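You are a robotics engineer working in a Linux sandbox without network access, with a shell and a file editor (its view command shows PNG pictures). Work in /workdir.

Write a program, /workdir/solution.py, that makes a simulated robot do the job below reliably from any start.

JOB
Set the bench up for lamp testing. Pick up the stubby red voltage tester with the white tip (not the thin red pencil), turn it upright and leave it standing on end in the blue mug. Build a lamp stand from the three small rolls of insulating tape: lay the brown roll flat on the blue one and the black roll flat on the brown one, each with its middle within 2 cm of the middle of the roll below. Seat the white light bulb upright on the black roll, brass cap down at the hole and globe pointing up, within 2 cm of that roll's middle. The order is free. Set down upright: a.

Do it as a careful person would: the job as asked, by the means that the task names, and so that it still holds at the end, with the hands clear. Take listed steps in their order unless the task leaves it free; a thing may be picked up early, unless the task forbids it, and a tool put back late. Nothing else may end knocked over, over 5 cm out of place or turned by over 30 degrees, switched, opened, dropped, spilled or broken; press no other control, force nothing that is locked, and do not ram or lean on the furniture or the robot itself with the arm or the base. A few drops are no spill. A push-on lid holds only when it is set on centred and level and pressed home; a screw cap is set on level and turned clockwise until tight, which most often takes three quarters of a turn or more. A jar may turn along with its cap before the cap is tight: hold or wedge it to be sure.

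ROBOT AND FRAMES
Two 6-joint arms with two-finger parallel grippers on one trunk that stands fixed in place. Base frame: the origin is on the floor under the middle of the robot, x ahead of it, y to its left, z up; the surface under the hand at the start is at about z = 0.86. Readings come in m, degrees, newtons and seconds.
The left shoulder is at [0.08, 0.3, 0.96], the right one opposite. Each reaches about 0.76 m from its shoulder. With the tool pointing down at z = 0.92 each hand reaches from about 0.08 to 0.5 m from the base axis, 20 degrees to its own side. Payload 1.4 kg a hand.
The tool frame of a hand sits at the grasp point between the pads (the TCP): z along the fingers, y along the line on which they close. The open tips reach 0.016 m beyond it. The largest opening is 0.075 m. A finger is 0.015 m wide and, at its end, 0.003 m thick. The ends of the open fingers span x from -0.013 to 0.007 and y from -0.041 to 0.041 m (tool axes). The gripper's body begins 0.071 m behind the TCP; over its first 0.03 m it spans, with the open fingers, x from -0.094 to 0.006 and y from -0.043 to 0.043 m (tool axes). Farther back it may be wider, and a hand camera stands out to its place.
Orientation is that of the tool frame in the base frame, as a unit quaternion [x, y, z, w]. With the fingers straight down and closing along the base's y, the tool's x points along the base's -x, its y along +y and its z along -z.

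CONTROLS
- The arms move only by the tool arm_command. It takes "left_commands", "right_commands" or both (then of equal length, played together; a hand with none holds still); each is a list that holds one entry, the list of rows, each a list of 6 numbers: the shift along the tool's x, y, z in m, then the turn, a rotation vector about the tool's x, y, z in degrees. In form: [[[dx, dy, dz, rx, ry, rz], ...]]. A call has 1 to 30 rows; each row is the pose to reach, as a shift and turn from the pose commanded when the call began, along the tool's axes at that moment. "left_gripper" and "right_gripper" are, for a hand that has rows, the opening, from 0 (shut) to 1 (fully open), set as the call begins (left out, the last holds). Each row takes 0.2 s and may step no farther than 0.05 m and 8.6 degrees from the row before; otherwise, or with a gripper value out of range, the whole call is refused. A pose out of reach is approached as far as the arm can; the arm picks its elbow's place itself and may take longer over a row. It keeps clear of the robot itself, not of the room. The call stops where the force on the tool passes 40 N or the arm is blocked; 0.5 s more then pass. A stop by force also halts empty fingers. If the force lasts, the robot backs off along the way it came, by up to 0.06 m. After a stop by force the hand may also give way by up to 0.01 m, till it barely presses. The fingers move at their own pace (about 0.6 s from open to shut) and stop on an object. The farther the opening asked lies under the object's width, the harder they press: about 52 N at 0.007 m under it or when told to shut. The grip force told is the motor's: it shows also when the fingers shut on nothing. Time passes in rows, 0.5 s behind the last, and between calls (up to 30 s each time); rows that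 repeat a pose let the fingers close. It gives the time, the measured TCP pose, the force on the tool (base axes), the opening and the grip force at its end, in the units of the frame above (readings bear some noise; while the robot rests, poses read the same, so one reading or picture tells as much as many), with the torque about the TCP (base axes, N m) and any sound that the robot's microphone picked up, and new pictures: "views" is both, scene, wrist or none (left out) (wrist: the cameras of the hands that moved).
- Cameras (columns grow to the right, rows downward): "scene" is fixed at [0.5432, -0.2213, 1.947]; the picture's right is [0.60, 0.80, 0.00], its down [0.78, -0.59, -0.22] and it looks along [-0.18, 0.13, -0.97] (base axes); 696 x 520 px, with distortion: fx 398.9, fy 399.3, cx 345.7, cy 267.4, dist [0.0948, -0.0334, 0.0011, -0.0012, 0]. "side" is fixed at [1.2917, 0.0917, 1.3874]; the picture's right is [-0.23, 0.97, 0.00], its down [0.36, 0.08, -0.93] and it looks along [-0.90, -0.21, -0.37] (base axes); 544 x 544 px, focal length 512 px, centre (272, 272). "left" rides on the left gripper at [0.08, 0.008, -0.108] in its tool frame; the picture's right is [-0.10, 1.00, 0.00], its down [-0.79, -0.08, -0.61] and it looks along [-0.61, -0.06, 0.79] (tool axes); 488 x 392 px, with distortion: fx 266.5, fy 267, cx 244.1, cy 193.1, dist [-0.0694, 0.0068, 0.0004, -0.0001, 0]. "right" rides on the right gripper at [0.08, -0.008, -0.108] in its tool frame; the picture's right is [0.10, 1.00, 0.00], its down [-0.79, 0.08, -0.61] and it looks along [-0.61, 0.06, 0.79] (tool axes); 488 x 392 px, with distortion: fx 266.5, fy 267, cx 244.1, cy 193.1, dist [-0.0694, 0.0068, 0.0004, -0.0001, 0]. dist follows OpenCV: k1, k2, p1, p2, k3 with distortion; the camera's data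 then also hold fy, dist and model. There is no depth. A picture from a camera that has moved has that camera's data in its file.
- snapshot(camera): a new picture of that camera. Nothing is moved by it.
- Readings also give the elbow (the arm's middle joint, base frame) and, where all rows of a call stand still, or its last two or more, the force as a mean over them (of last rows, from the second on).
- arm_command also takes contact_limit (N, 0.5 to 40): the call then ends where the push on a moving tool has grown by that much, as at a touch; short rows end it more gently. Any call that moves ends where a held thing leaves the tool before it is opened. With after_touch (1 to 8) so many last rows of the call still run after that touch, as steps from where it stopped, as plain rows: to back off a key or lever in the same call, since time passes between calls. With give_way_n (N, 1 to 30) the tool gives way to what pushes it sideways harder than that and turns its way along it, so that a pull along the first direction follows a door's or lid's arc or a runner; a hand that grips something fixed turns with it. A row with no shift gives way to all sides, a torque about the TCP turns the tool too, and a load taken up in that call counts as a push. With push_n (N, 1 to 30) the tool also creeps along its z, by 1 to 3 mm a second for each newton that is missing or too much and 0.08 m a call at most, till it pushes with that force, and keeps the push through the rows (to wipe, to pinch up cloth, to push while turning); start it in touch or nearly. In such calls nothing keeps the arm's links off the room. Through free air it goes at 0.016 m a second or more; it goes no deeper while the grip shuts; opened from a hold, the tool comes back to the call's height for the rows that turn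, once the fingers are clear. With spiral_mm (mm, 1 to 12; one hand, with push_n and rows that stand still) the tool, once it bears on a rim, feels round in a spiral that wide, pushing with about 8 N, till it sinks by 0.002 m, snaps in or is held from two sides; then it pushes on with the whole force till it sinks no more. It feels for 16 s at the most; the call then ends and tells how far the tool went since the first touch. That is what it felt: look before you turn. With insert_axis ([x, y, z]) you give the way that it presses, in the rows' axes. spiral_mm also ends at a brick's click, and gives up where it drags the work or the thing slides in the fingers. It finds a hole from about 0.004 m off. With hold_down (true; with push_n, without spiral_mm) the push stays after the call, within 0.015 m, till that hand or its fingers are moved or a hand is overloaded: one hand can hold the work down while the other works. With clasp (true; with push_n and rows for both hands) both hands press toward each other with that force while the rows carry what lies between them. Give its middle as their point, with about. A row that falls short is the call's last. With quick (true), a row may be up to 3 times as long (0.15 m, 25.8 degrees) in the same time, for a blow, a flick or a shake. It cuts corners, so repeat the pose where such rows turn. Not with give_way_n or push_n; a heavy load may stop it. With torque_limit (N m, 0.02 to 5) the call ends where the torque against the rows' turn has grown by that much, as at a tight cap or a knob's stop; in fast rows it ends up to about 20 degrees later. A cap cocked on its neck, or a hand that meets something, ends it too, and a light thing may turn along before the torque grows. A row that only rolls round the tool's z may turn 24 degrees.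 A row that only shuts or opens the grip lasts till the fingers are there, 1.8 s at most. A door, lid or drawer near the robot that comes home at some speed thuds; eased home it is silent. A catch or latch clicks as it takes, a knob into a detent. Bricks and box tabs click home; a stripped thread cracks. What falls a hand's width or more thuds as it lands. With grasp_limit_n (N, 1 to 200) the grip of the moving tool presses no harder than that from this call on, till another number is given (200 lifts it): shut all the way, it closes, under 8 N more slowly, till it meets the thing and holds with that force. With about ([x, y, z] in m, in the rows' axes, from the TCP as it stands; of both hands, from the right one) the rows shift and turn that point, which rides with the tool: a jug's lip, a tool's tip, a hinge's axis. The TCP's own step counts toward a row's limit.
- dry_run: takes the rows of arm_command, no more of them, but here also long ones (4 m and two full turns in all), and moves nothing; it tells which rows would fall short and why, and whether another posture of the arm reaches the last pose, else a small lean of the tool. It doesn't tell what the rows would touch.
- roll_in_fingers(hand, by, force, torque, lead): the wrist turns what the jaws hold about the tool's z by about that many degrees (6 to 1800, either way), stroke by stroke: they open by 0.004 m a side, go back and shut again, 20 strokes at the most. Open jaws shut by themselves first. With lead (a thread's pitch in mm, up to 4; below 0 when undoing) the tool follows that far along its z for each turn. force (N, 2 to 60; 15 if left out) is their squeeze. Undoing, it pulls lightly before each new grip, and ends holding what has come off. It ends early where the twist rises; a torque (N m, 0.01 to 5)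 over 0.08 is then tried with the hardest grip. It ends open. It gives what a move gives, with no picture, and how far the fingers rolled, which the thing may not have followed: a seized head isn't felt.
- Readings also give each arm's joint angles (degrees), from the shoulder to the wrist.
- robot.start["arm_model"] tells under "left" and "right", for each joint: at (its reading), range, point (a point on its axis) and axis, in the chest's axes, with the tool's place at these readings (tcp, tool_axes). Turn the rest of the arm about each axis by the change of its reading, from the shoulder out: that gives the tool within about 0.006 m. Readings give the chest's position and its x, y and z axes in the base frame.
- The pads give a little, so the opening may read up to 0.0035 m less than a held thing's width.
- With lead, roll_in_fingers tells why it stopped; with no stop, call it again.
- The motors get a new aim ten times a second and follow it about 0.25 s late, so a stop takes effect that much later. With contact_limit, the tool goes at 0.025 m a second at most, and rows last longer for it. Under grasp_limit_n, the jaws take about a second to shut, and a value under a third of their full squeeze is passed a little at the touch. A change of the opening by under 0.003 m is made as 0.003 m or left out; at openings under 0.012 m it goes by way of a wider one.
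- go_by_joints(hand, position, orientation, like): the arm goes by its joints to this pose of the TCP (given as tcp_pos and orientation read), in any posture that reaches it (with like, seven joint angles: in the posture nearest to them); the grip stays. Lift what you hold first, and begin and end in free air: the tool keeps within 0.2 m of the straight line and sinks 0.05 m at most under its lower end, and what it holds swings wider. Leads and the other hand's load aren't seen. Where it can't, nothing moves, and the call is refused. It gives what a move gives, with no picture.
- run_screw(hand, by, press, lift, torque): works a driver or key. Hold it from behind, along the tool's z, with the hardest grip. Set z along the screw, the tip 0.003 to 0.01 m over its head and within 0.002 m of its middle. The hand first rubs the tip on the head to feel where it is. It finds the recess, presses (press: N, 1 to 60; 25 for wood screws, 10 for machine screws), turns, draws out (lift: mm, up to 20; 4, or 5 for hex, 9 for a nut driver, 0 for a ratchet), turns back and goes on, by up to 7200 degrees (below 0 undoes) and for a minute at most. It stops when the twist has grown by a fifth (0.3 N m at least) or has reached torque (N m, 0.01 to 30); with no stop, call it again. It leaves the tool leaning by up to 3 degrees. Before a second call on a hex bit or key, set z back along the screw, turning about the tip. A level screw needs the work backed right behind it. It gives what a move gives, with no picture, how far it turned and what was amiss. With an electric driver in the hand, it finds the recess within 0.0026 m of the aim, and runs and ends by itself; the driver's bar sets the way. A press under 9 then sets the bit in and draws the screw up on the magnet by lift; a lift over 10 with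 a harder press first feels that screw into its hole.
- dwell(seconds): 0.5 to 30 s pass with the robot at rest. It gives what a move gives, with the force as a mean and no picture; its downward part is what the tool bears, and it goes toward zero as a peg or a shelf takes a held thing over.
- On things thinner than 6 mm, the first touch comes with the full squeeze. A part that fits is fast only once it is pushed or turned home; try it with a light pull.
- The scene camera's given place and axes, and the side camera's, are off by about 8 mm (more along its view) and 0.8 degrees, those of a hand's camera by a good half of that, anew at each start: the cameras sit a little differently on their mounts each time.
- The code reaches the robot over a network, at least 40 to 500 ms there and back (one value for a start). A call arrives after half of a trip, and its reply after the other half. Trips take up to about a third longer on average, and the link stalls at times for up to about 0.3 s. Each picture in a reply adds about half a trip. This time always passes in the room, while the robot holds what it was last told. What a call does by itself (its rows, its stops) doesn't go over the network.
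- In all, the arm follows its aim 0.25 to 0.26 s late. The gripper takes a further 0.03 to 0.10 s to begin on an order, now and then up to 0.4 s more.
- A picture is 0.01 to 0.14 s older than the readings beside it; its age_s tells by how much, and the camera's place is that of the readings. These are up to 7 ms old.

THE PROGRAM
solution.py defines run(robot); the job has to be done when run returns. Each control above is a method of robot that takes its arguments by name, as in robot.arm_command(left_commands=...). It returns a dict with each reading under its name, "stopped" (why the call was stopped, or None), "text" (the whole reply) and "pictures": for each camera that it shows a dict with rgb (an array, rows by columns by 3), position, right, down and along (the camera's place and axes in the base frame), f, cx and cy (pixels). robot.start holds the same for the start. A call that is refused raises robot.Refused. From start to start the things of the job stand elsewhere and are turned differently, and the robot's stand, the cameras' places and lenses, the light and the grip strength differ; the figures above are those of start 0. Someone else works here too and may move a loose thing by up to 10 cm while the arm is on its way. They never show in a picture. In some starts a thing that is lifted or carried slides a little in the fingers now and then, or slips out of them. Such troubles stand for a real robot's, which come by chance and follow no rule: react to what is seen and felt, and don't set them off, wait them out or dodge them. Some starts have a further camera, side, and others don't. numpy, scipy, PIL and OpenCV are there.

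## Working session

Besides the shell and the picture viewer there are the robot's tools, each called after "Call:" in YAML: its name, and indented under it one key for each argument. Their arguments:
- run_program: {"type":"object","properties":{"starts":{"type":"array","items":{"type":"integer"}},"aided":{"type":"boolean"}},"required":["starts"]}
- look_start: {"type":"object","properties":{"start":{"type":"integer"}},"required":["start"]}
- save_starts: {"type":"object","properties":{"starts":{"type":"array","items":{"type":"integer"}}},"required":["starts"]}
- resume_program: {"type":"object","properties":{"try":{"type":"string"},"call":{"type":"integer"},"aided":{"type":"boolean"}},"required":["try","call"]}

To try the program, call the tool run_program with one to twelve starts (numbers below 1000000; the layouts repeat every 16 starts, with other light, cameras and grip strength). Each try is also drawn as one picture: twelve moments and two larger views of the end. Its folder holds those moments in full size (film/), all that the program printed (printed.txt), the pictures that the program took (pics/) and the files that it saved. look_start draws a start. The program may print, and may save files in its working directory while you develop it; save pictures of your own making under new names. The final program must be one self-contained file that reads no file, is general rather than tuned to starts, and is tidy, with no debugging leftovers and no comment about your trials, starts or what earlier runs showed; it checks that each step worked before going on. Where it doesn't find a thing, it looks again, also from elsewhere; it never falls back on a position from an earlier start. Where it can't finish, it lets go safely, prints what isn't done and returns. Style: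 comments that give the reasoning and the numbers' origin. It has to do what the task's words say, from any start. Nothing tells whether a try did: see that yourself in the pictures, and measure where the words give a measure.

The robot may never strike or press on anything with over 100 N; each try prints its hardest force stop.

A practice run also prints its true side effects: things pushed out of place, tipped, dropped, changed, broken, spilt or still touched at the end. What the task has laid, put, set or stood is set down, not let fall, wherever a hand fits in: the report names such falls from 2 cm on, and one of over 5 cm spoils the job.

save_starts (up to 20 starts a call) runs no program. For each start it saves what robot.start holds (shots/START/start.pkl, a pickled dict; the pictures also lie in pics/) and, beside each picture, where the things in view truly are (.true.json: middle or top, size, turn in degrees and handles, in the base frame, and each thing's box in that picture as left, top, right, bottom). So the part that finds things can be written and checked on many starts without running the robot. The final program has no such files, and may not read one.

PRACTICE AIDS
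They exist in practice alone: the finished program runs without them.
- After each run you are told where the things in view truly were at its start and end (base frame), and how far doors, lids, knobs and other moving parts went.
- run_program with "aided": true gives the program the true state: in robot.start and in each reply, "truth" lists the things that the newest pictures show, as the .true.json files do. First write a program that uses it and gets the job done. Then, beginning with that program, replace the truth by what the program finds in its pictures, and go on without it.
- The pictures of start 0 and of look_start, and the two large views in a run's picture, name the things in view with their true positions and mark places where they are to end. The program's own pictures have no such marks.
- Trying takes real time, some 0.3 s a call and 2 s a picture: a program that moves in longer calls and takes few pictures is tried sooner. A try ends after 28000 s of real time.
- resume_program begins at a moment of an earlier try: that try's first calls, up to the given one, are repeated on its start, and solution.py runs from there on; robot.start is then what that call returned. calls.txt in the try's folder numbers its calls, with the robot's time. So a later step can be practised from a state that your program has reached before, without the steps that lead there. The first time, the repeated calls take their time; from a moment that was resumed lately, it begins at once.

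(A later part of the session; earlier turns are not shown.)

```bash
cd /workdir; cat dev/p3_hand.py dev/p4_bench.py
```

```text
# ----------------------------------------------------------------------------- a hand

class Trouble(Exception):
    """A step did not go as planned. The bench is then surveyed anew and the step begun again."""


OPEN = 0.075                               # the largest opening
PAD = np.array([-0.002, 0.0, 0.006])       # the middle of the fingers' last 2 cm, in the tool frame
# Friction makes each joint trail its command, by about these degrees, measured with slow moves.
# The shoulder also sags a little.
TRAIL = np.array([0.15, 0.55, 0.2, 0.2, 0.22, 0.22])
SAG = np.array([0.0, 0.2, 0.0, 0.0, 0.0, 0.0])
FINGER_BALLS = 6                           # so many of the first balls below may come down to the bench


def hand_balls(width):
    """Balls (x, y, z, radius) in the tool frame that enclose fingers, body, camera and wrist."""
    y = width / 2
    paired = [(-0.001, y + 0.002, 0.008, 0.008), (-0.008, y + 0.004, -0.012, 0.014),
              (-0.014, y + 0.006, -0.036, 0.02), (-0.01, y + 0.015, -0.063, 0.02),
              (-0.046, y + 0.011, -0.052, 0.022), (-0.082, y + 0.017, -0.058, 0.02),
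              (-0.025, 0.035, -0.1, 0.033), (-0.065, 0.035, -0.1, 0.033), (0.083, 0.012, -0.117, 0.022)]
    single = [(0.04, 0.0, -0.135, 0.025), (-0.044, 0.0, -0.16, 0.045)]
    return np.array([(x, side * y, z, r) for x, y, z, r in paired for side in (-1, 1)] + single)


def placed(balls, pose):
    return np.c_[pose.apply(balls[:, :3]), balls[:, 3]]


class Hand:
    """One arm with its gripper and camera. Its poses are those in the bench's frame, which is
    the base frame as the scene camera sees it. The motors' readings are off from that by
    `shift` and `twist`, which each look at known things brings up to date."""

    def __init__(self, robot, name):
        self.robot, self.name = robot, name
        self.arm = Arm(robot.start, name)
        self.shot, self.wood = robot.start["pictures"][name], None
        self.mount, self.mount_score, self.gallery = nominal_mount(name), 0.0, [self.shot]
        self.load, self.hold = None, None        # the held thing's name and its pose in the tool frame
        self.note(robot.start)
        self.shift, self.twist = np.zeros(3), np.zeros(3)
        # Their covariance: readings and scene camera together are off by some 15 mm and 3 degrees.
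        self.doubt, self.doubt_at = np.diag([0.015] * 3 + [math.radians(3)] * 3) ** 2, self.reading
        self.stand_still()
        # Swung aside and drawn in, the arm hides nothing of the bench from the scene camera.
        self.parking = self.arm.from_polar([65 if name == "left" else -65, 0.3, TABLE + 0.16, 15, 0, 0])

    def note(self, reply):
        self.reading = Pose(reply[self.name + "_tcp_pos"],
                            Rotation.from_quat(reply[self.name + "_orientation"]).as_matrix())
        self.width, self.angles = reply[self.name + "_gripper_width"], reply[self.name + "_joint angles"]

    def stand_still(self):
        self.aim = self.reading        # the pose last commanded, from which rows count
        self.wish = self.reading       # the same before friction was allowed for
        self.lead = np.zeros(6)        # how far each joint's command is ahead of the wish
        self.lag = np.zeros(3)         # what the wish has to add to the goal, as settling found out

    def regain_aim(self):
        """After a call that ended early it is not known from which pose rows count, and a degree
        of that makes a centimetre across the bench. A move by joints to where the hand is sets it."""
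        self.stand_still()
        with contextlib.suppress(self.robot.Refused):
            self.note(self.robot.go_by_joints(hand=self.name, position=self.aim.p.tolist(), like=list(self.angles),
                                              orientation=Rotation.from_matrix(self.aim.R).as_quat().tolist()))

    def grow_doubt(self):
        """The errors change with the posture: by a few per cent of each move and turn."""
        moved = np.linalg.norm(self.reading.p - self.doubt_at.p)
        turned = np.linalg.norm(turn_vector(self.reading.R @ self.doubt_at.R.T))
        growth = [0.002 + 0.025 * moved + 0.008 * turned] * 3 + [0.005 + 0.03 * moved + 0.03 * turned] * 3
        self.doubt, self.doubt_at = self.doubt + np.diag(growth) ** 2, self.reading

    def yaw(self, pose):
        """The twist comes from the joints, so it turns with the arm's first axis."""
        return about(2, self.arm.head_to(pose.p))

    @property
    def pose(self):
        return Pose(self.reading.p + self.shift, turn(self.yaw(self.reading) @ self.twist) @ self.reading.R)

    def as_read(self, pose):
        return Pose(pose.p - self.shift, turn(-self.yaw(pose) @ self.twist) @ pose.R)

    def correct(self, shift, twist):
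        self.shift = self.shift + shift
        self.twist = self.twist + self.yaw(self.reading).T @ twist

    def slack(self, pose):
        return self.arm.slack(self.as_read(pose))

    def spare_reach(self, pose):
        return self.arm.joints(self.as_read(pose))[1]

    def within_reach(self, pose):
        """The pose, if need be tipped back about the bottom of its load. That adds reach, and
        takes the wrist's pitch off its stop."""
        pivot = pose.p.copy()
        if self.load:
            pivot[2] = (pose @ self.hold).apply(SHAPES[self.load].corners())[:, 2].min()
        tip_back = Pose(pivot, turn(math.radians(3) * level(self.arm.head_to(pivot) - 90))) @ Pose(-pivot)
        for _ in range(15):
            q, spare = self.arm.joints(self.as_read(pose))
            if spare < 0.014 or q[3] > Arm.HIGH[3] - 4:
                pose = tip_back @ pose
        return pose

    def balls(self, pose, width=None):
        """Balls that enclose the hand at this pose, the motor of its swing joint and the forearm."""
        q = self.arm.joints(pose)[0]
        elbow, wrist, _ = self.arm.links(q)
        motor = pose.apply(-Arm.WRIST_TO_TCP - about(2, -q[5]) @ [0.055, 0.0, 0.0])
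        arm = np.c_[np.vstack([motor, np.linspace(wrist, elbow, 5)]), [0.036] + [0.045] * 5]
        return np.vstack([placed(hand_balls(self.width if width is None else width), pose), arm])

    def command(self, path, **options):
        back = self.aim.inverse()
        rows = [[*(back @ pose).p.tolist(), *np.degrees(turn_vector((back @ pose).R)).tolist()] for pose in path]
        try:
            reply = self.robot.arm_command(**{self.name + "_commands": [rows]}, **options)
        except self.robot.Refused as refusal:
            self.wish = self.aim
            raise Trouble(f"a move was refused: {refusal}") from refusal
        before, self.aim = self.width, path[-1]
        self.note(reply)
        stopped = reply["stopped"] or ("a pose was out of reach" if "out of reach" in reply["text"] else "")
        if stopped:
            self.regain_aim()
        if self.load and (self.width < 0.5 * before or "left the tool" in stopped):
            lost, self.load = self.load, None
            raise Trouble(f"the {lost} slipped out of the fingers")
        if stopped:
            raise Trouble(f"the {self.name} arm did not get there ({stopped})")
        return reply

    def move(self, *goals, step=0.025):
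        """Goes through the goals. Each joint's command leads by its trail, on the side it turns to."""
        wishes = [self.wish]
        for goal in goals:
            wishes += self.arm.between(wishes[-1], self.as_read(goal).shifted(self.lag), step)
        angles, path = [self.arm.joints(wish)[0] for wish in wishes], []
        for before, q in zip(angles, angles[1:] + angles[-1:]):
            self.lead = np.clip(self.lead + 8 * (q - before), -TRAIL, TRAIL)
            path.append(self.arm.links(np.clip(q + self.lead - SAG, Arm.LOW + 1, Arm.HIGH - 1))[2])
        self.wish = wishes[-1]
        for first in range(0, len(path), 30):        # a call takes 30 rows
            self.command(path[first:first + 30])

    def settle(self, goal, height=(-0.002, 0.002), tries=4):
        """Goes slowly to the goal, then adds what is still missing to the wish, till the hand is
        within 1.2 mm along the jaws, 2.5 mm across them and in the given range of height. The
        addition is capped, so that the soft arm presses only lightly on whatever stops it early."""
        jaws = unit(goal.R[:, 1] * [1, 1, 0])
        axes = np.array([jaws, np.cross(UP, jaws), UP])
        low, high = np.array([[-0.0012, -0.0025, height[0]], [0.0012, 0.0025, height[1]]])
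        self.move(goal, step=0.007)
        for _ in range(tries):
            off = axes @ (self.pose.p - goal.p)
            off *= (off < low) | (off > high)
            if not off.any():
                break
            self.lag = np.clip(self.lag - off @ axes, -0.018, 0.018)
            self.move(goal, step=0.003)

    def grip(self, width, **options):
        self.command([self.aim] * 3, **{self.name + "_gripper": width / OPEN}, **options)

    def shoot(self):
        """Takes a new picture. The first ones with open fingers serve to measure the camera's mount."""
        self.shot = self.command([self.aim], views="wrist")["pictures"][self.name]
        self.grow_doubt()
        if self.mount_score < 0.65 and self.width > OPEN - 0.002 and len(self.gallery) < 5:
            self.gallery.append(self.shot)
            mount, score = measure_mount(self.name, self.gallery, OPEN)
            if score > max(self.mount_score, 0.35):
                self.mount, self.mount_score = mount, score

    def picture(self):
        """The last picture, without the parts that the hand itself covers."""
        picture = Picture(self.shot, self.pose @ self.mount, self.wood, shade=0.9)
        self.wood = picture.wood
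        for part in finger_parts(self.width) + [GRIPPER_BODY]:
            picture.block(self.pose.apply(part))
        return picture


# ----------------------------------------------------------------------------- the bench

ROLLS = ("blue roll", "brown roll", "black roll")
WORK_AREA = list(itertools.product(np.arange(0.3, 0.87, 0.04), np.arange(-0.58, 0.59, 0.04)))
# A thing in full view scores 0.6 to 1, its look-alikes no more than 0.35. Where it is expected,
# half hidden by fingers or against a cluttered room, a score of 0.3 confirms it.
SURE, SEEN, CONFIRMED = 0.6, 0.45, 0.3


def is_upright(pose):
    return pose.R[2, 2] > 0.7


def rest_poses(name, places, z, fallen, spins=(0, 90, 180, 270), step=12):
    """The ways in which a thing may rest at these places: as it belongs, or fallen over too."""
    shape, poses = SHAPES[name], []
    for x, y in places:
        if name != "tester":
            poses.append(standing(x, y, z))
        if name == "tester" or (fallen and shape.lying):
            poses += [lying(shape, x, y, head, spin) for head in range(0, 360, step)
                      for spin in (spins if name == "tester" and fallen else (0,))]
    return poses


def fit_slack(pose, metres, height, degrees):
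    """How far a fit may stray: a lying thing may also have any heading."""
    turns = [degrees, degrees, 0.01] if is_upright(pose) else np.where(abs(pose.R[2]) > 0.7, 10, degrees)
    return [metres, metres, height, *turns]


class Bench:
    """Where the things are, and the looks that keep this up to date."""

    def __init__(self, robot, hands):
        self.robot, self.hands = robot, hands
        self.things = {}
        self.scene, self.bare = None, None      # the last picture of the whole bench, and its bare wood
        self.handled = set()                    # things that may have fallen, and so may lie in any way

    # ------------------------------------------------------------------ what follows from the poses

    def loose(self):
        """The things that rest in the open: not held, not under another and not in the mug."""
        held = [hand.load for hand in self.hands]
        return [name for name in self.things if name not in held and not self.above(name)
                and not (name == "tester" and is_upright(self.things[name]))]

    def above(self, name):
        """The things that rest on a roll."""
        base, held = self.things[name], [hand.load for hand in self.hands]
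        return [other for other, pose in self.things.items() if name in ROLLS and other not in held
                and apart(pose.p, base.p) < 0.045 and pose.p[2] > base.p[2] + 0.6 * ROLL_H]

    def below(self, name):
        """The rolls that a thing rests on, from the top down."""
        rolls = [roll for roll in ROLLS if roll in self.things and name in self.above(roll)]
        return sorted(rolls, key=lambda roll: -self.things[roll].p[2])

    def at_rest(self, name, pose):
        """The pose in which a thing found about here would rest: level, on the bench or a roll."""
        shape, centre = SHAPES[name], middle(SHAPES[name], pose)
        if not is_upright(pose):
            spin = -90 * round(heading(pose.R[2]) / 90) if name == "tester" else 0
            return lying(shape, *centre[:2], heading(pose.R[:, 2]), spin)
        higher = self.above(name) if name in self.things and apart(self.things[name].p, centre) < 0.02 else []
        tops = [self.things[other].p[2] + ROLL_H for other in ROLLS if other != name and other in self.things
                and other not in higher and apart(self.things[other].p, centre) < ROLL_R
                and all(hand.load != other for hand in self.hands)]
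        return Pose([*centre[:2], max(tops, default=TABLE)], about(2, heading(pose.R[:, 0])))

    def balls(self, but=()):
        held = [hand.load for hand in self.hands]
        balls = [[[0.0, 0.0, 0.0, 0.0]]]       # never empty
        balls += [placed(SHAPES[name].balls, pose) for name, pose in self.things.items()
                  if name not in but and name not in held]
        if "tester" in self.things and "tester" not in held and is_upright(self.things["tester"]):
            balls.append(placed(ring(0.025, 0.125, 0.03, 6), self.things["mug"]))     # it may lean any way
        return np.vstack(balls)

    def is_bare(self, points):
        """Whether the scene camera last saw bare wood at all these points of the bench."""
        at = self.scene.pixels(self.scene.project(points))
        return self.bare[at].min() > 0.4

    # ------------------------------------------------------------------ the scene camera

    def survey(self, reach=None):
        """Finds the things in the scene picture: all of them anywhere, with the arms parked, or the
        loose ones within `reach`. One that is not seen keeps its place. Returns those seen."""
        picture = Picture(self.robot.snapshot(camera="scene")["pictures"]["scene"])
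        for hand in self.hands:
            for ball in hand.balls(hand.pose):
                picture.block(drum((ball[3] + 0.02, 0.0))[::4] + ball[:3])
        seen = []
        for name in self.loose() if reach else SHAPES:
            if name == "tester" and not reach and self.red_in_mug(picture):
                self.things[name] = self.things["mug"].shifted(MUG_FLOOR * UP)
            elif pose := self.locate(picture, name, reach):
                self.update(picture, name, pose)
            elif reach and self.is_gone(picture, name):
                raise Trouble(f"the {name} has been moved")
            else:
                continue
            seen.append(name)
        if not reach:
            self.scene, self.bare = picture, cv2.medianBlur(picture.colours["wood"], 5) * picture.clear
        return seen

    def locate(self, picture, name, reach):
        """A thing's pose in the scene picture, or None. It may merely be hidden, so it is taken to
        be elsewhere only if its noted place is bare, or if the find is a sure one."""
        known, shape = self.things.get(name), SHAPES[name]
        pose, score, gone = None, 0.0, True
        if known and not (name == "tester" and is_upright(known)):
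            pose, score = search(picture, shape, [known], 0.01, fit_slack(known, 0.02, 0.001, 0.1), known)
            gone = self.is_gone(picture, name)
        if score < SURE:
            places = [place for place in WORK_AREA if not reach or apart(place, middle(shape, known)) < reach]
            other, better = self.find(picture, name, places, TABLE, 0.021, 0.001, 0.1)
            if better > max(score + 0.1, SEEN if gone else SURE):
                return other
        return pose if score > (SURE if reach else SEEN) else None

    def update(self, picture, name, pose):
        """The scene camera has the last word on a thing that it sees over 1 cm from its noted place.
        The hands may have aligned themselves by that place, so their doubt grows."""
        sight_line = picture.pose.p - middle(SHAPES[name], pose)
        rise = self.at_rest(name, pose).p[2] - pose.p[2]      # if it turns out to rest on a roll, or not
        pose = self.at_rest(name, pose.shifted(sight_line * rise / sight_line[2]))
        known, ends = self.things.get(name), along_axis(0.0, SHAPES[name].height)
        if known is None or np.linalg.norm(known.apply(ends) - pose.apply(ends), axis=1).max() > 0.01:
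            self.things[name] = self.turned_to_handle(picture, pose) if name == "mug" else pose
            for hand in self.hands:
                hand.doubt = hand.doubt + np.diag([0.008, 0.008, 0, 0, 0, 0]) ** 2

    def is_gone(self, picture, name):
        """Whether the picture shows bare wood over most of a thing's noted place."""
        at = picture.pixels(picture.project(self.things[name].apply(SHAPES[name].balls[:, :3])))
        return (picture.colours["wood"] * picture.clear)[at].mean() > 0.6

    def find(self, picture, name, places, z, span, height, degrees):
        """The best fit of a thing resting near any of these places. Nothing is known of it but its
        looks, so nearly all of it has to be in view."""
        guesses = rest_poses(name, places, z, name in self.handled)
        groups = [[pose for pose in guesses if is_upright(pose) == up] for up in (True, False)]
        return max((search(picture, SHAPES[name], group, span, fit_slack(group[0], 0.02, height, degrees), in_view=0.8)
                    for group in groups if group), key=lambda result: result[1], default=(None, 0.0))

    @staticmethod
    def turned_to_handle(picture, mug):
        """The handle is the blue that sticks out of the mug's outline."""
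        body = cv2.convexHull(picture.project(mug.apply(SHAPES["mug"].corners())).astype(np.float32))

        def evidence(pose):
            uv = picture.project(pose.apply(HANDLE))
            outside = np.array([cv2.pointPolygonTest(body, tuple(p), True) < -1.5 for p in uv.tolist()])
            at = picture.pixels(uv)
            return (outside * picture.clear[at] * (picture.colours["glazed"][at] - 0.4)).sum()

        return max([mug] + [Pose(mug.p, about(2, head)) for head in range(0, 360, 6)], key=evidence)

    def red_in_mug(self, picture):
        """Whether the tester's red shows in the mug's mouth. Even its bare end would fill 5 % of it."""
        if "mug" not in self.things:
            return False
        x, y = np.meshgrid(*[np.arange(-MUG_R, MUG_R, 0.002)] * 2)
        mouth = np.c_[x.ravel(), y.ravel(), np.full(x.size, MUG_H)][np.hypot(x, y).ravel() < 0.9 * MUG_R]
        return picture.colours["red"][picture.pixels(picture.project(self.things["mug"].apply(mouth)))].mean() > 0.01

    # ------------------------------------------------------------------ the hands' cameras

    def view(self, hand, name=None, without=()):
        """The hand's last picture, less what hides the named thing: the load, things that are
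        clearly nearer to the camera, and those listed."""
        picture, poses = hand.picture(), dict(self.things)
        if hand.load:
            poses[hand.load] = hand.pose @ hand.hold
        distances = {other: np.linalg.norm(middle(SHAPES[other], pose) - picture.pose.p) for other, pose in poses.items()}
        for other, pose in poses.items():
            nearer = distances[other] < distances.get(name, 0.0) - 0.04 and not (other == "tester" and is_upright(pose))
            if other != name and (other == hand.load or nearer or other in without):
                for corners, _ in SHAPES[other].parts:
                    picture.block(pose.apply(corners))
        return picture

    def check_hold(self, hand):
        """Measures how the held thing sits in the fingers: it settles as they shut, and may slide."""
        picture, shape = self.view(hand, hand.load), SHAPES[hand.load]
        tool, pad = hand.pose, Pose(PAD)
        guesses = [tool @ pad @ Pose([0, 0, d], about(1, degrees)) @ pad.inverse() @ hand.hold
                   for d in (0.0, -0.007, 0.007) for degrees in (0, -10, 10, -20, 20)]
        slack = [0.008] * 3 + [6, 6, 2 if shape.details else 0.01]
        pose, score = search(picture, shape, guesses, 0.012, slack, tool @ hand.hold)
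        if score < CONFIRMED:
            return False
        hold = tool.inverse() @ pose
        if abs((hold @ hand.hold.inverse() @ pad).p[1]) > 0.004:      # it cannot slide toward a pad
            return False
        hand.hold = hold
        return True

    def sight(self, hand, picture, name, leeway=0.0):
        """Fits a thing near where it should be, as near as the hand's alignment is sure."""
        known = self.things[name]
        shift, twist = (math.sqrt(hand.doubt.diagonal()[axes].max()) for axes in (slice(3), slice(3, 5)))
        error = np.clip(leeway + math.hypot(shift, twist * np.linalg.norm(known.p - hand.pose.p)), 0.005, 0.014)
        guesses = [known.shifted(d * error * picture.pose.R[:, 2]) for d in (0.0, -0.8, 0.8, -1.6, 1.6)]
        slack = fit_slack(known, 1.6 * error, 1.6 * error, 1.2 + math.degrees(twist))
        return search(picture, SHAPES[name], guesses, 3 * error, slack, known)

    def look_at(self, hand, name, around=False):
        """Looks for a thing in the hand's last picture, where it should be or also all around that,
        aligns the hand by it and by the others in view, and notes where it is. Returns how far it
        lies from where it was thought to be, or None if it is not seen."""
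        picture, shape, known = self.view(hand, name), SHAPES[name], self.things[name]
        pose, score = self.sight(hand, picture, name)
        if around and score < SURE:
            steps = np.arange(-0.12, 0.121, 0.03)       # someone may have moved it by 10 cm
            places = [middle(shape, known)[:2] + (x, y) for x in steps for y in steps]
            other, better = self.find(picture, name, places, known.p[2], 0.018, 0.02, 6.0)
            pose, score = (other, better) if better > max(score + 0.15, SURE) else (pose, score)
        if score < CONFIRMED:
            return None
        if score < SEEN:       # too poor a view to measure anything by
            return 0.0 if np.linalg.norm(middle(shape, pose) - middle(shape, known)) < 0.012 else None
        sightings = {}
        for other in self.loose():
            if other != name and np.linalg.norm(self.things[other].p - picture.pose.p) < 0.4:
                sightings[other] = self.sight(hand, picture, other)
        before = hand.pose
        self.align(hand, {name: pose, **{other: seen for other, (seen, score) in sightings.items() if score > 0.7}})
        self.accept(hand, name, hand.pose @ before.inverse() @ pose)
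        return apart(middle(shape, known), middle(shape, self.things[name]))

    def inspect(self, hand, pile):
        """Measures in one picture how the things of a pile, named from the top down, lie to each
        other. The lowest one that is seen keeps its noted place."""
        noted, seen = dict(self.things), []
        for name in pile:
            pose, score = self.sight(hand, self.view(hand, name, seen), name, leeway=0.0 if seen else 0.004)
            if score < (SEEN if len(seen) > 1 else CONFIRMED):
                break
            self.things[name] = pose
            seen.append(name)
        if not seen:
            raise Trouble(f"the {pile[0]} is not where it was set down")
        shift = (noted[seen[-1]].p - self.things[seen[-1]].p) * (len(seen) > 1)
        for name in seen[1:]:
            self.things[name] = Pose([*(self.things[name].p + shift)[:2], noted[name].p[2]])
        hand.correct(shift, np.zeros(3))
        self.accept(hand, pile[0], self.things[pile[0]].shifted(shift))

    def scan(self, hand, name):
        """Searches all of the bench that the hand's camera shows."""
        if name in self.things and self.look_at(hand, name) is not None:
            return True
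        pose, score = self.find(self.view(hand), name, WORK_AREA, TABLE, 0.024, 0.015, 4.0)
        if score > SURE:
            self.things[name] = self.at_rest(name, pose)
        return score > SURE

    def align(self, hand, sightings):
        """Kalman update of the hand's shift and twist: the things seen should be level, at their
        height and at their known places. A miss of over three deviations means that the thing
        itself has changed, and does not count."""
        step = np.zeros(6)
        for name, pose in sightings.items():
            shape, known = SHAPES[name], self.things[name]
            lever, miss = middle(shape, pose) - hand.pose.p, middle(shape, known) - middle(shape, pose)
            moves, distance = np.c_[np.eye(3), np.cross(lever, np.eye(3))], np.linalg.norm(lever)
            tilt = np.cross(pose.R @ self.at_rest(name, pose).R.T @ UP, UP)
            measures = [(np.eye(6)[3:5], tilt[:2], math.radians(shape.tilt_error + 5 * distance))]
            if is_upright(known) == is_upright(pose):
                measures += [(moves[axes], miss[axes], 0.002 + 0.02 * distance) for axes in (slice(2, 3), slice(2))]
            for rows, value, error in measures:
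                surprise = value - rows @ step
                weight = np.linalg.inv(rows @ hand.doubt @ rows.T + error ** 2 * np.eye(len(rows)))
                if surprise @ weight @ surprise < 3.2 ** 2:
                    gain = hand.doubt @ rows.T @ weight
                    step, hand.doubt = step + gain @ surprise, hand.doubt - gain @ rows @ hand.doubt
        hand.correct(step[:3], step[3:])

    def accept(self, hand, name, pose):
        """Notes a thing's pose. If it is nearly at rest, it is; the height left over is the hand's error."""
        shape, rest = SHAPES[name], self.at_rest(name, pose)
        rise = middle(shape, rest)[2] - middle(shape, pose)[2]
        if abs(rise) < 0.012 and angle_between(pose.R[:, 2], rest.R[:, 2]) < 6:
            hand.correct(rise * UP, np.zeros(3))
            pose = rest
        if name == "mug":
            pose = Pose(pose.p, self.things[name].R)
        self.things[name] = pose
```

```bash
cd /workdir; cat dev/p5_plan.py
```

```text
# ----------------------------------------------------------------------------- planning

@dataclass
class Grip:
    """How a kind of thing is held: always across its axis, `height` above its foot."""
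    height: float
    width: float
    opening: float
    force: float
    entry: float         # from this far back the open fingers are clear of it
    lean: float          # the angle between fingers and axis that shows it best to the camera


# A roll is taken low, with the tips just off its underside. The bulb is taken gently at its
# widest ring. The tester is taken far from its switch, and so near the tip that the fingers
# stay above the mug's rim while its butt stands on the mug's floor.
ROLL_GRIP = Grip(0.0145, 2 * ROLL_R, OPEN, 25.0, 0.04, 25.0)
GRIPS = {"brown roll": ROLL_GRIP, "black roll": ROLL_GRIP, "blue roll": ROLL_GRIP,
         "bulb": Grip(BULB_WAIST - 0.002, 2 * BULB_R, OPEN, 15.0, 0.06, 30.0),
         "tester": Grip(0.104, TESTER_W - 0.002, 0.040, 45.0, 0.04, 80.0)}
BASES = {"tester": "mug", "brown roll": "blue roll", "black roll": "brown roll", "bulb": "black roll"}
STYLES = [(lean, flip) for lean in range(0, 151, 5) for flip in (0, 180)]
SAFE_HEIGHT = TABLE + MUG_H + 0.02      # above the mug and the bulb, wherever they may have been put
SPINS = np.arange(0, 360, 5)
SPIN_AXES = np.array([about(2, spin) for spin in SPINS])


@dataclass
class Plan:
    cost: float
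    name: str
    hand: Hand
    grasp: Pose          # the tool in the thing's frame
    stop: Pose = None    # where the thing is laid down first, if one grip cannot do the step


def nominal_grasp(name, style):
    """The tool in the thing's frame: fingers at `lean` to its axis, camera toward its foot or flipped."""
    return Pose([0.0, 0.0, GRIPS[name].height], tool_axes(0, style[0], 0, style[1])) @ Pose(-PAD)


def entry_pose(name, tool, share=1.0):
    """Where the last straight move onto a thing begins. It comes in at a slant of at least 48
    degrees, so that a round thing which is a little off is funnelled in, not landed on."""
    slant = max(0.0, 48 - angle_between(tool.R[:, 2], -UP))
    return tool.shifted(-share * GRIPS[name].entry * tool.R @ about(1, -slant) @ UP)


def hover_height(name, stop):
    """How far over its goal a load is brought: 2 cm, and the tester 3 cm over the mug's rim."""
    return (MUG_H - MUG_FLOOR + 0.03 if name == "tester" and stop is None else 0.02) * UP


def opening_for(name, grasp):
    """Jaws that do not come square to the thing's axis need more room."""
    return min(OPEN, GRIPS[name].opening + 0.1 * abs(grasp.R[2, 1]))


def gaps_between(balls, others):
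    """For each ball, the room to the nearest of the others."""
    return (cdist(balls[:, :3], others[:, :3]) - others[:, 3]).min(1) - balls[:, 3]


def is_in_sight(eye, points, balls):
    """For each point, whether the line to it from the eye passes all the balls."""
    lines, centres = points - eye, balls[:, :3] - eye
    lengths = np.linalg.norm(lines, axis=1, keepdims=True)
    along = lines @ centres.T / lengths
    hit = ((centres ** 2).sum(1) - along ** 2 < balls[:, 3] ** 2) & (along > 0) & (along < lengths)
    return ~hit.any(1)


class Planner:
    """Chooses grips, viewpoints and ways that are within reach and clear of the things."""

    def __init__(self, bench):
        self.bench = bench
        self.stalls = []         # tool poses that a hand could not get to, for whatever reason

    def front(self):
        """The bench's edge runs close in front of the nearest things: nothing is carried beyond."""
        return min((pose.p[0] for pose in self.bench.things.values()), default=0.0)

    @staticmethod
    def gaps(hand, pose, obstacles, width=None):
        """For each ball of the hand, the room left to the things and to the bench."""
        balls = hand.balls(pose, width)
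        below = balls[:, 2] - balls[:, 3] - TABLE
        below[:FINGER_BALLS] = 1.0
        return np.minimum(below, gaps_between(balls, obstacles))

    def room(self, hand, pose, obstacles):
        """The least room that the hand and what it holds have."""
        room = self.gaps(hand, pose, obstacles).min()
        if hand.load:
            balls = placed(SHAPES[hand.load].balls, pose @ hand.hold)
            room = min(room, gaps_between(balls, obstacles).min(), (balls[:, 2] - balls[:, 3]).min() - TABLE)
        return room

    def strain(self, hand, poses, obstacles, width, least_slack):
        """A cost for working at these poses: nearness to the arm's limits, to things and to stalls."""
        cost = sum(6 * ramp(np.linalg.norm(turn_vector(stall.R @ poses[0].R.T)), 0.6, 0.2)
                   for stall in self.stalls if apart(stall.p, poses[0].p) < 0.025)
        for pose in poses:
            slack = hand.slack(pose)
            if slack < least_slack:
                return math.inf
            gaps = self.gaps(hand, pose, obstacles, width)
            if gaps.min() < 0.0:
                return math.inf
            cost += ramp(slack, 22, 2) ** 2 + (ramp(gaps, 0.03, 0.0) ** 3).sum()
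        swing, roll = hand.arm.polar(poses[0])[4:]
        return cost + (swing / 50) ** 2 + (roll / 150) ** 2

    # ------------------------------------------------------------------ grips

    def picks(self, hand, name, pose, styles, slews=(0,)):
        """The cheapest way to take the thing at this pose in each style: {style: (cost, grasp)}.
        The jaws may come slewed to a lying thing; they then turn it square as they shut."""
        shape, grip, obstacles = SHAPES[name], GRIPS[name], self.bench.balls(but=[name])
        floor, pivot = pose.apply(shape.corners())[:, 2].min(), pose.apply(grip.height * UP)
        best = {}
        for style, slew in itertools.product(styles, slews):
            nominal, slewed = nominal_grasp(name, style), Pose(pivot, about(2, slew)) @ Pose(-pivot) @ pose
            axes = pose.R @ SPIN_AXES @ nominal.R
            usable = (axes[:, 2, 2] < -0.3) & (abs(axes[:, 2, 1]) < 0.36)     # from above, jaws about level
            if is_upright(pose):
                usable &= SPINS % 10 == 0
            for spin in SPIN_AXES[usable]:
                tool = slewed @ Pose(np.zeros(3), spin) @ nominal
                opening = opening_for(name, pose.inverse() @ tool)
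                lift = max(0.0, floor + 0.003 - tool.apply(np.vstack(finger_parts(opening)))[:, 2].min())
                tool = tool.shifted(lift * UP)       # the tips stay 3 mm above what the thing rests on
                if lift < 0.010:
                    cost = (self.strain(hand, [tool, entry_pose(name, tool)], obstacles, opening, 6) + (lift / 0.005) ** 2
                            + (tool.R[2, 1] / 0.25) ** 2 + (slew / 20) ** 2 + ((style[0] - grip.lean) / 50) ** 2)
                    if cost < best.get(style, [math.inf])[0]:
                        best[style] = (cost, pose.inverse() @ tool)
        return best

    def goals(self, name, stop=None):
        """The poses in which the thing may be set down, for a hand that comes along their x."""
        if stop is not None:
            return [stop @ Pose(np.zeros(3), about(2, spin)) for spin in (SPINS[::2] if is_upright(stop) else (0, 180))]
        base = self.bench.things[BASES[name]].p
        if name == "tester":
            # Its rounded butt gives it no sure stand, so it is leant away from the hand or toward
            # it, and then has only a centimetre to tip before it rests on the rim.
            return [Pose(base + 0.002 * way * level(head) + (MUG_FLOOR + 0.001) * UP, about(2, head) @ about(1, 7 * way))
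                    for head in SPINS[::2] for way in (1, -1)]
        return [Pose(base + ROLL_H * UP, axes) for axes in SPIN_AXES[::2]]

    def placing(self, hand, name, hold, stop=None, least_slack=6):
        """The cheapest way to set down a thing that is held like this: (cost, tool pose)."""
        grasp, obstacles = hold.inverse(), self.bench.balls(but=[name])
        grasp = Pose(np.zeros(3), about(2, 90 - heading(grasp.R[:, 1]))) @ grasp
        best = (math.inf, None)
        for tool in (goal @ grasp for goal in self.goals(name, stop)):
            cost = self.strain(hand, [tool, entry_pose(name, tool)], obstacles, GRIPS[name].opening, least_slack)
            if cost < best[0] and tool.R[2, 2] < 0.15:
                cost += ramp(hand.spare_reach(tool.shifted(hover_height(name, stop))), 0.03, -0.02)
                best = min(best, (cost, tool), key=lambda entry: entry[0])
        return best

    def is_crowded(self, name, plan):
        """Whether the bulb, which a light touch knocks over, comes within 15 mm of the hand in this
        plan, or stands near enough to be the reason why there is none."""
        things = self.bench.things
        if plan is None:
            return min(apart(things["bulb"].p, things[other].p) for other in (name, BASES[name])) < 0.15
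        tools = [things[name] @ plan.grasp, self.placing(plan.hand, name, plan.grasp.inverse(), plan.stop, 0)[1]]
        balls = np.vstack([plan.hand.balls(pose) for tool in tools if tool for pose in (tool, entry_pose(name, tool))])
        return gaps_between(balls, placed(SHAPES["bulb"].balls, things["bulb"])).min() < 0.015

    def stops(self, name, pose):
        """Bare places on the bench, within 30 cm, where the thing could be laid down."""
        shape, others = SHAPES[name], self.bench.balls(but=[name])
        centre, steps, own = middle(shape, pose), np.arange(-0.28, 0.281, 0.04), placed(shape.balls, pose)
        around = drum((0.04, TABLE), (0.015, TABLE))[::6]
        for x, y in itertools.product(centre[0] + steps, centre[1] + steps):
            if apart((x, y), centre) > 0.3 or not self.front() - 0.02 < x < 0.75:
                continue
            for stop in rest_poses(name, [(x, y)], TABLE, not is_upright(pose), (0,), 20):
                balls = placed(shape.balls, stop)
                if (cdist(balls[:, :2], others[:, :2]) - others[:, 3]).min() > 0.05:
                    margin = (balls[:, None, :3] * [1, 1, 0] + around).reshape(-1, 3)
                    margin = margin[(cdist(margin[:, :2], own[:, :2]) - own[:, 3]).min(1) > 0.012]
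                    if self.bench.is_bare(margin):
                        yield stop

    def plan(self, name, hands, aside=False):
        """The best way for one of these hands to do the step with one grip, or else the first half
        of two grips, of which either hand may do the second. `aside` only puts the thing away."""
        pose = self.bench.things[name]
        holds = {style: nominal_grasp(name, style).inverse() for style in STYLES}
        slews = (0,) if is_upright(pose) else range(-45, 46, 15)
        starts = {(hand, style): pick for hand in hands for style, pick in self.picks(hand, name, pose, STYLES, slews).items()}
        ends = {(hand, style): 0.0 if aside else self.placing(hand, name, holds[style])[0]
                for hand in self.bench.hands for style in STYLES}
        plans = [] if aside else [Plan(cost + ends[key], name, key[0], grasp) for key, (cost, grasp) in starts.items()]
        if starts and min((plan.cost for plan in plans), default=math.inf) > min(ends.values()) + 4:
            easy_starts = sorted(starts, key=lambda key: starts[key][0])[:8]
            easy_ends = sorted((key for key in ends if key[1][0] % 20 == 0 and ends[key] < 5), key=ends.get)[:5]
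            ranked = []
            for stop in self.stops(name, pose):
                seconds = [cost + ends[hand, style] for hand, style in easy_ends
                           for cost, _ in self.picks(hand, name, stop, [style]).values()]
                second = min(seconds, default=50 * stop.p[0])       # failing that, at least nearer
                if aside:          # out of the way of the hand's camera, which stands out 16 cm
                    second += 5 * ramp(min(apart(stop.p, other.p) for other in self.bench.things.values()
                                           if other is not pose), 0.2, 0.1)
                ranked.append((2 + second + 3 * apart(stop.p, pose.p), stop))     # a second grip is a risk too
            for rest, stop in sorted(ranked, key=lambda entry: entry[0]):
                for hand, style in easy_starts:
                    cost, grasp = starts[hand, style]
                    if cost + rest < min((plan.cost for plan in plans), default=math.inf):
                        cost += rest + self.placing(hand, name, holds[style], stop)[0]
                        plans.append(Plan(cost, name, hand, grasp, stop))
        return min((plan for plan in plans if plan.cost < math.inf), key=lambda plan: plan.cost, default=None)

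    # ------------------------------------------------------------------ viewpoints and ways

    def viewpoint(self, hand, near, names, margin=0.0, floor=TABLE):
        """A pose close to `near`, with the whole hand above `floor`, from which its camera has the
        named things in view, past the fingers, the load and the other things, even if they are
        `margin` off. A roll is best seen from above."""
        bench = self.bench
        picture, obstacles, others = bench.view(hand), bench.balls(), bench.balls(but=names + bench.below(names[0]))
        corners = np.vstack([bench.things[name].apply(SHAPES[name].corners()[::7]) for name in names])
        corners = (corners[:, None] + drum((margin + 0.006, 0.0))[::9]).reshape(-1, 3)
        tops = [bench.things[name].p + ROLL_H * UP for name in names if name in ROLLS]
        start, now, ranked = hand.arm.polar(near), hand.pose, []
        for back, side, up, dip in itertools.product(np.arange(0, 0.19, 0.03), np.arange(-0.12, 0.13, 0.04),
                                                     np.arange(-0.03, 0.16, 0.03), (0, 15, 30, -15)):
            pose = hand.arm.from_polar(start + [math.degrees(side / start[1]), -back, up, -dip, 0, 0])
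            if hand.slack(pose) < 6 or self.lowest(hand, pose) < floor:
                continue
            eye = (pose @ hand.mount).p
            seen = picture.clear[picture.pixels(picture.project((now @ pose.inverse()).apply(corners)))]
            seen = (seen * is_in_sight(eye, corners, others)).mean()
            glancing = ramp(angle_between(unit(eye - tops[0]), UP), 60, 80) if tops else 0.0
            cost = math.hypot(back, side, up) + 0.0015 * abs(dip) + 0.5 * (1 - seen) + 0.1 * glancing
            if hand.load:      # should it slip out, it is to fall a short way, and onto the bench
                cost += up + 5 * max(0.0, self.front() + 0.03 - (pose @ hand.hold).p[0])
            ranked.append((cost, pose))
        for _, pose in sorted(ranked, key=lambda entry: entry[0]):
            if self.room(hand, pose, obstacles) > 0.02:
                return pose
        raise Trouble(f"there is no clear view of the {names[0]}")

    @staticmethod
    def lowest(hand, pose):
        balls = placed(hand_balls(hand.width), pose)
        if hand.load:
            balls = np.vstack([balls, placed(SHAPES[hand.load].balls, pose @ hand.hold)])
        return (balls[:, 2] - balls[:, 3]).min()

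    def way(self, hand, goal):
        """Waypoints to the goal: straight if that is clear, else up, across and down. A load stays
        as low as it can. An empty hand goes far only above the mug and the bulb, as they may
        have been moved since they were seen."""
        start, obstacles = hand.pose, self.bench.balls()
        far = not hand.load and apart(start.p, goal.p) > 0.2
        ends = [(pose.p, self.room(hand, pose, obstacles) - 0.002) for pose in (start, goal)]
        ranked = []
        for floor in np.arange(SAFE_HEIGHT if far else TABLE, TABLE + 0.24, 0.02):
            points = [hand.within_reach(pose.shifted(max(0.0, floor - self.lowest(hand, pose)) * UP))
                      for pose in (start, goal)] if floor > TABLE else []
            points = [start] + points + [goal]
            path = [pose for a, b in zip(points, points[1:]) for pose in hand.arm.between(a, b, 0.015)]
            # 2.5 cm of room, but near its ends a way cannot have much more than they have.
            spare = min(self.room(hand, pose, obstacles)
                        - min(0.025, *(room + 0.3 * np.linalg.norm(pose.p - p) for p, room in ends)) for pose in path)
            if spare >= 0:
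                return points[1:]
            ranked.append((spare - 0.02 * (floor - TABLE), points[1:]))
        spare, points = max(ranked, key=lambda entry: entry[0])
        if spare < -0.02:
            raise Trouble("there is no clear way")
        return points
```

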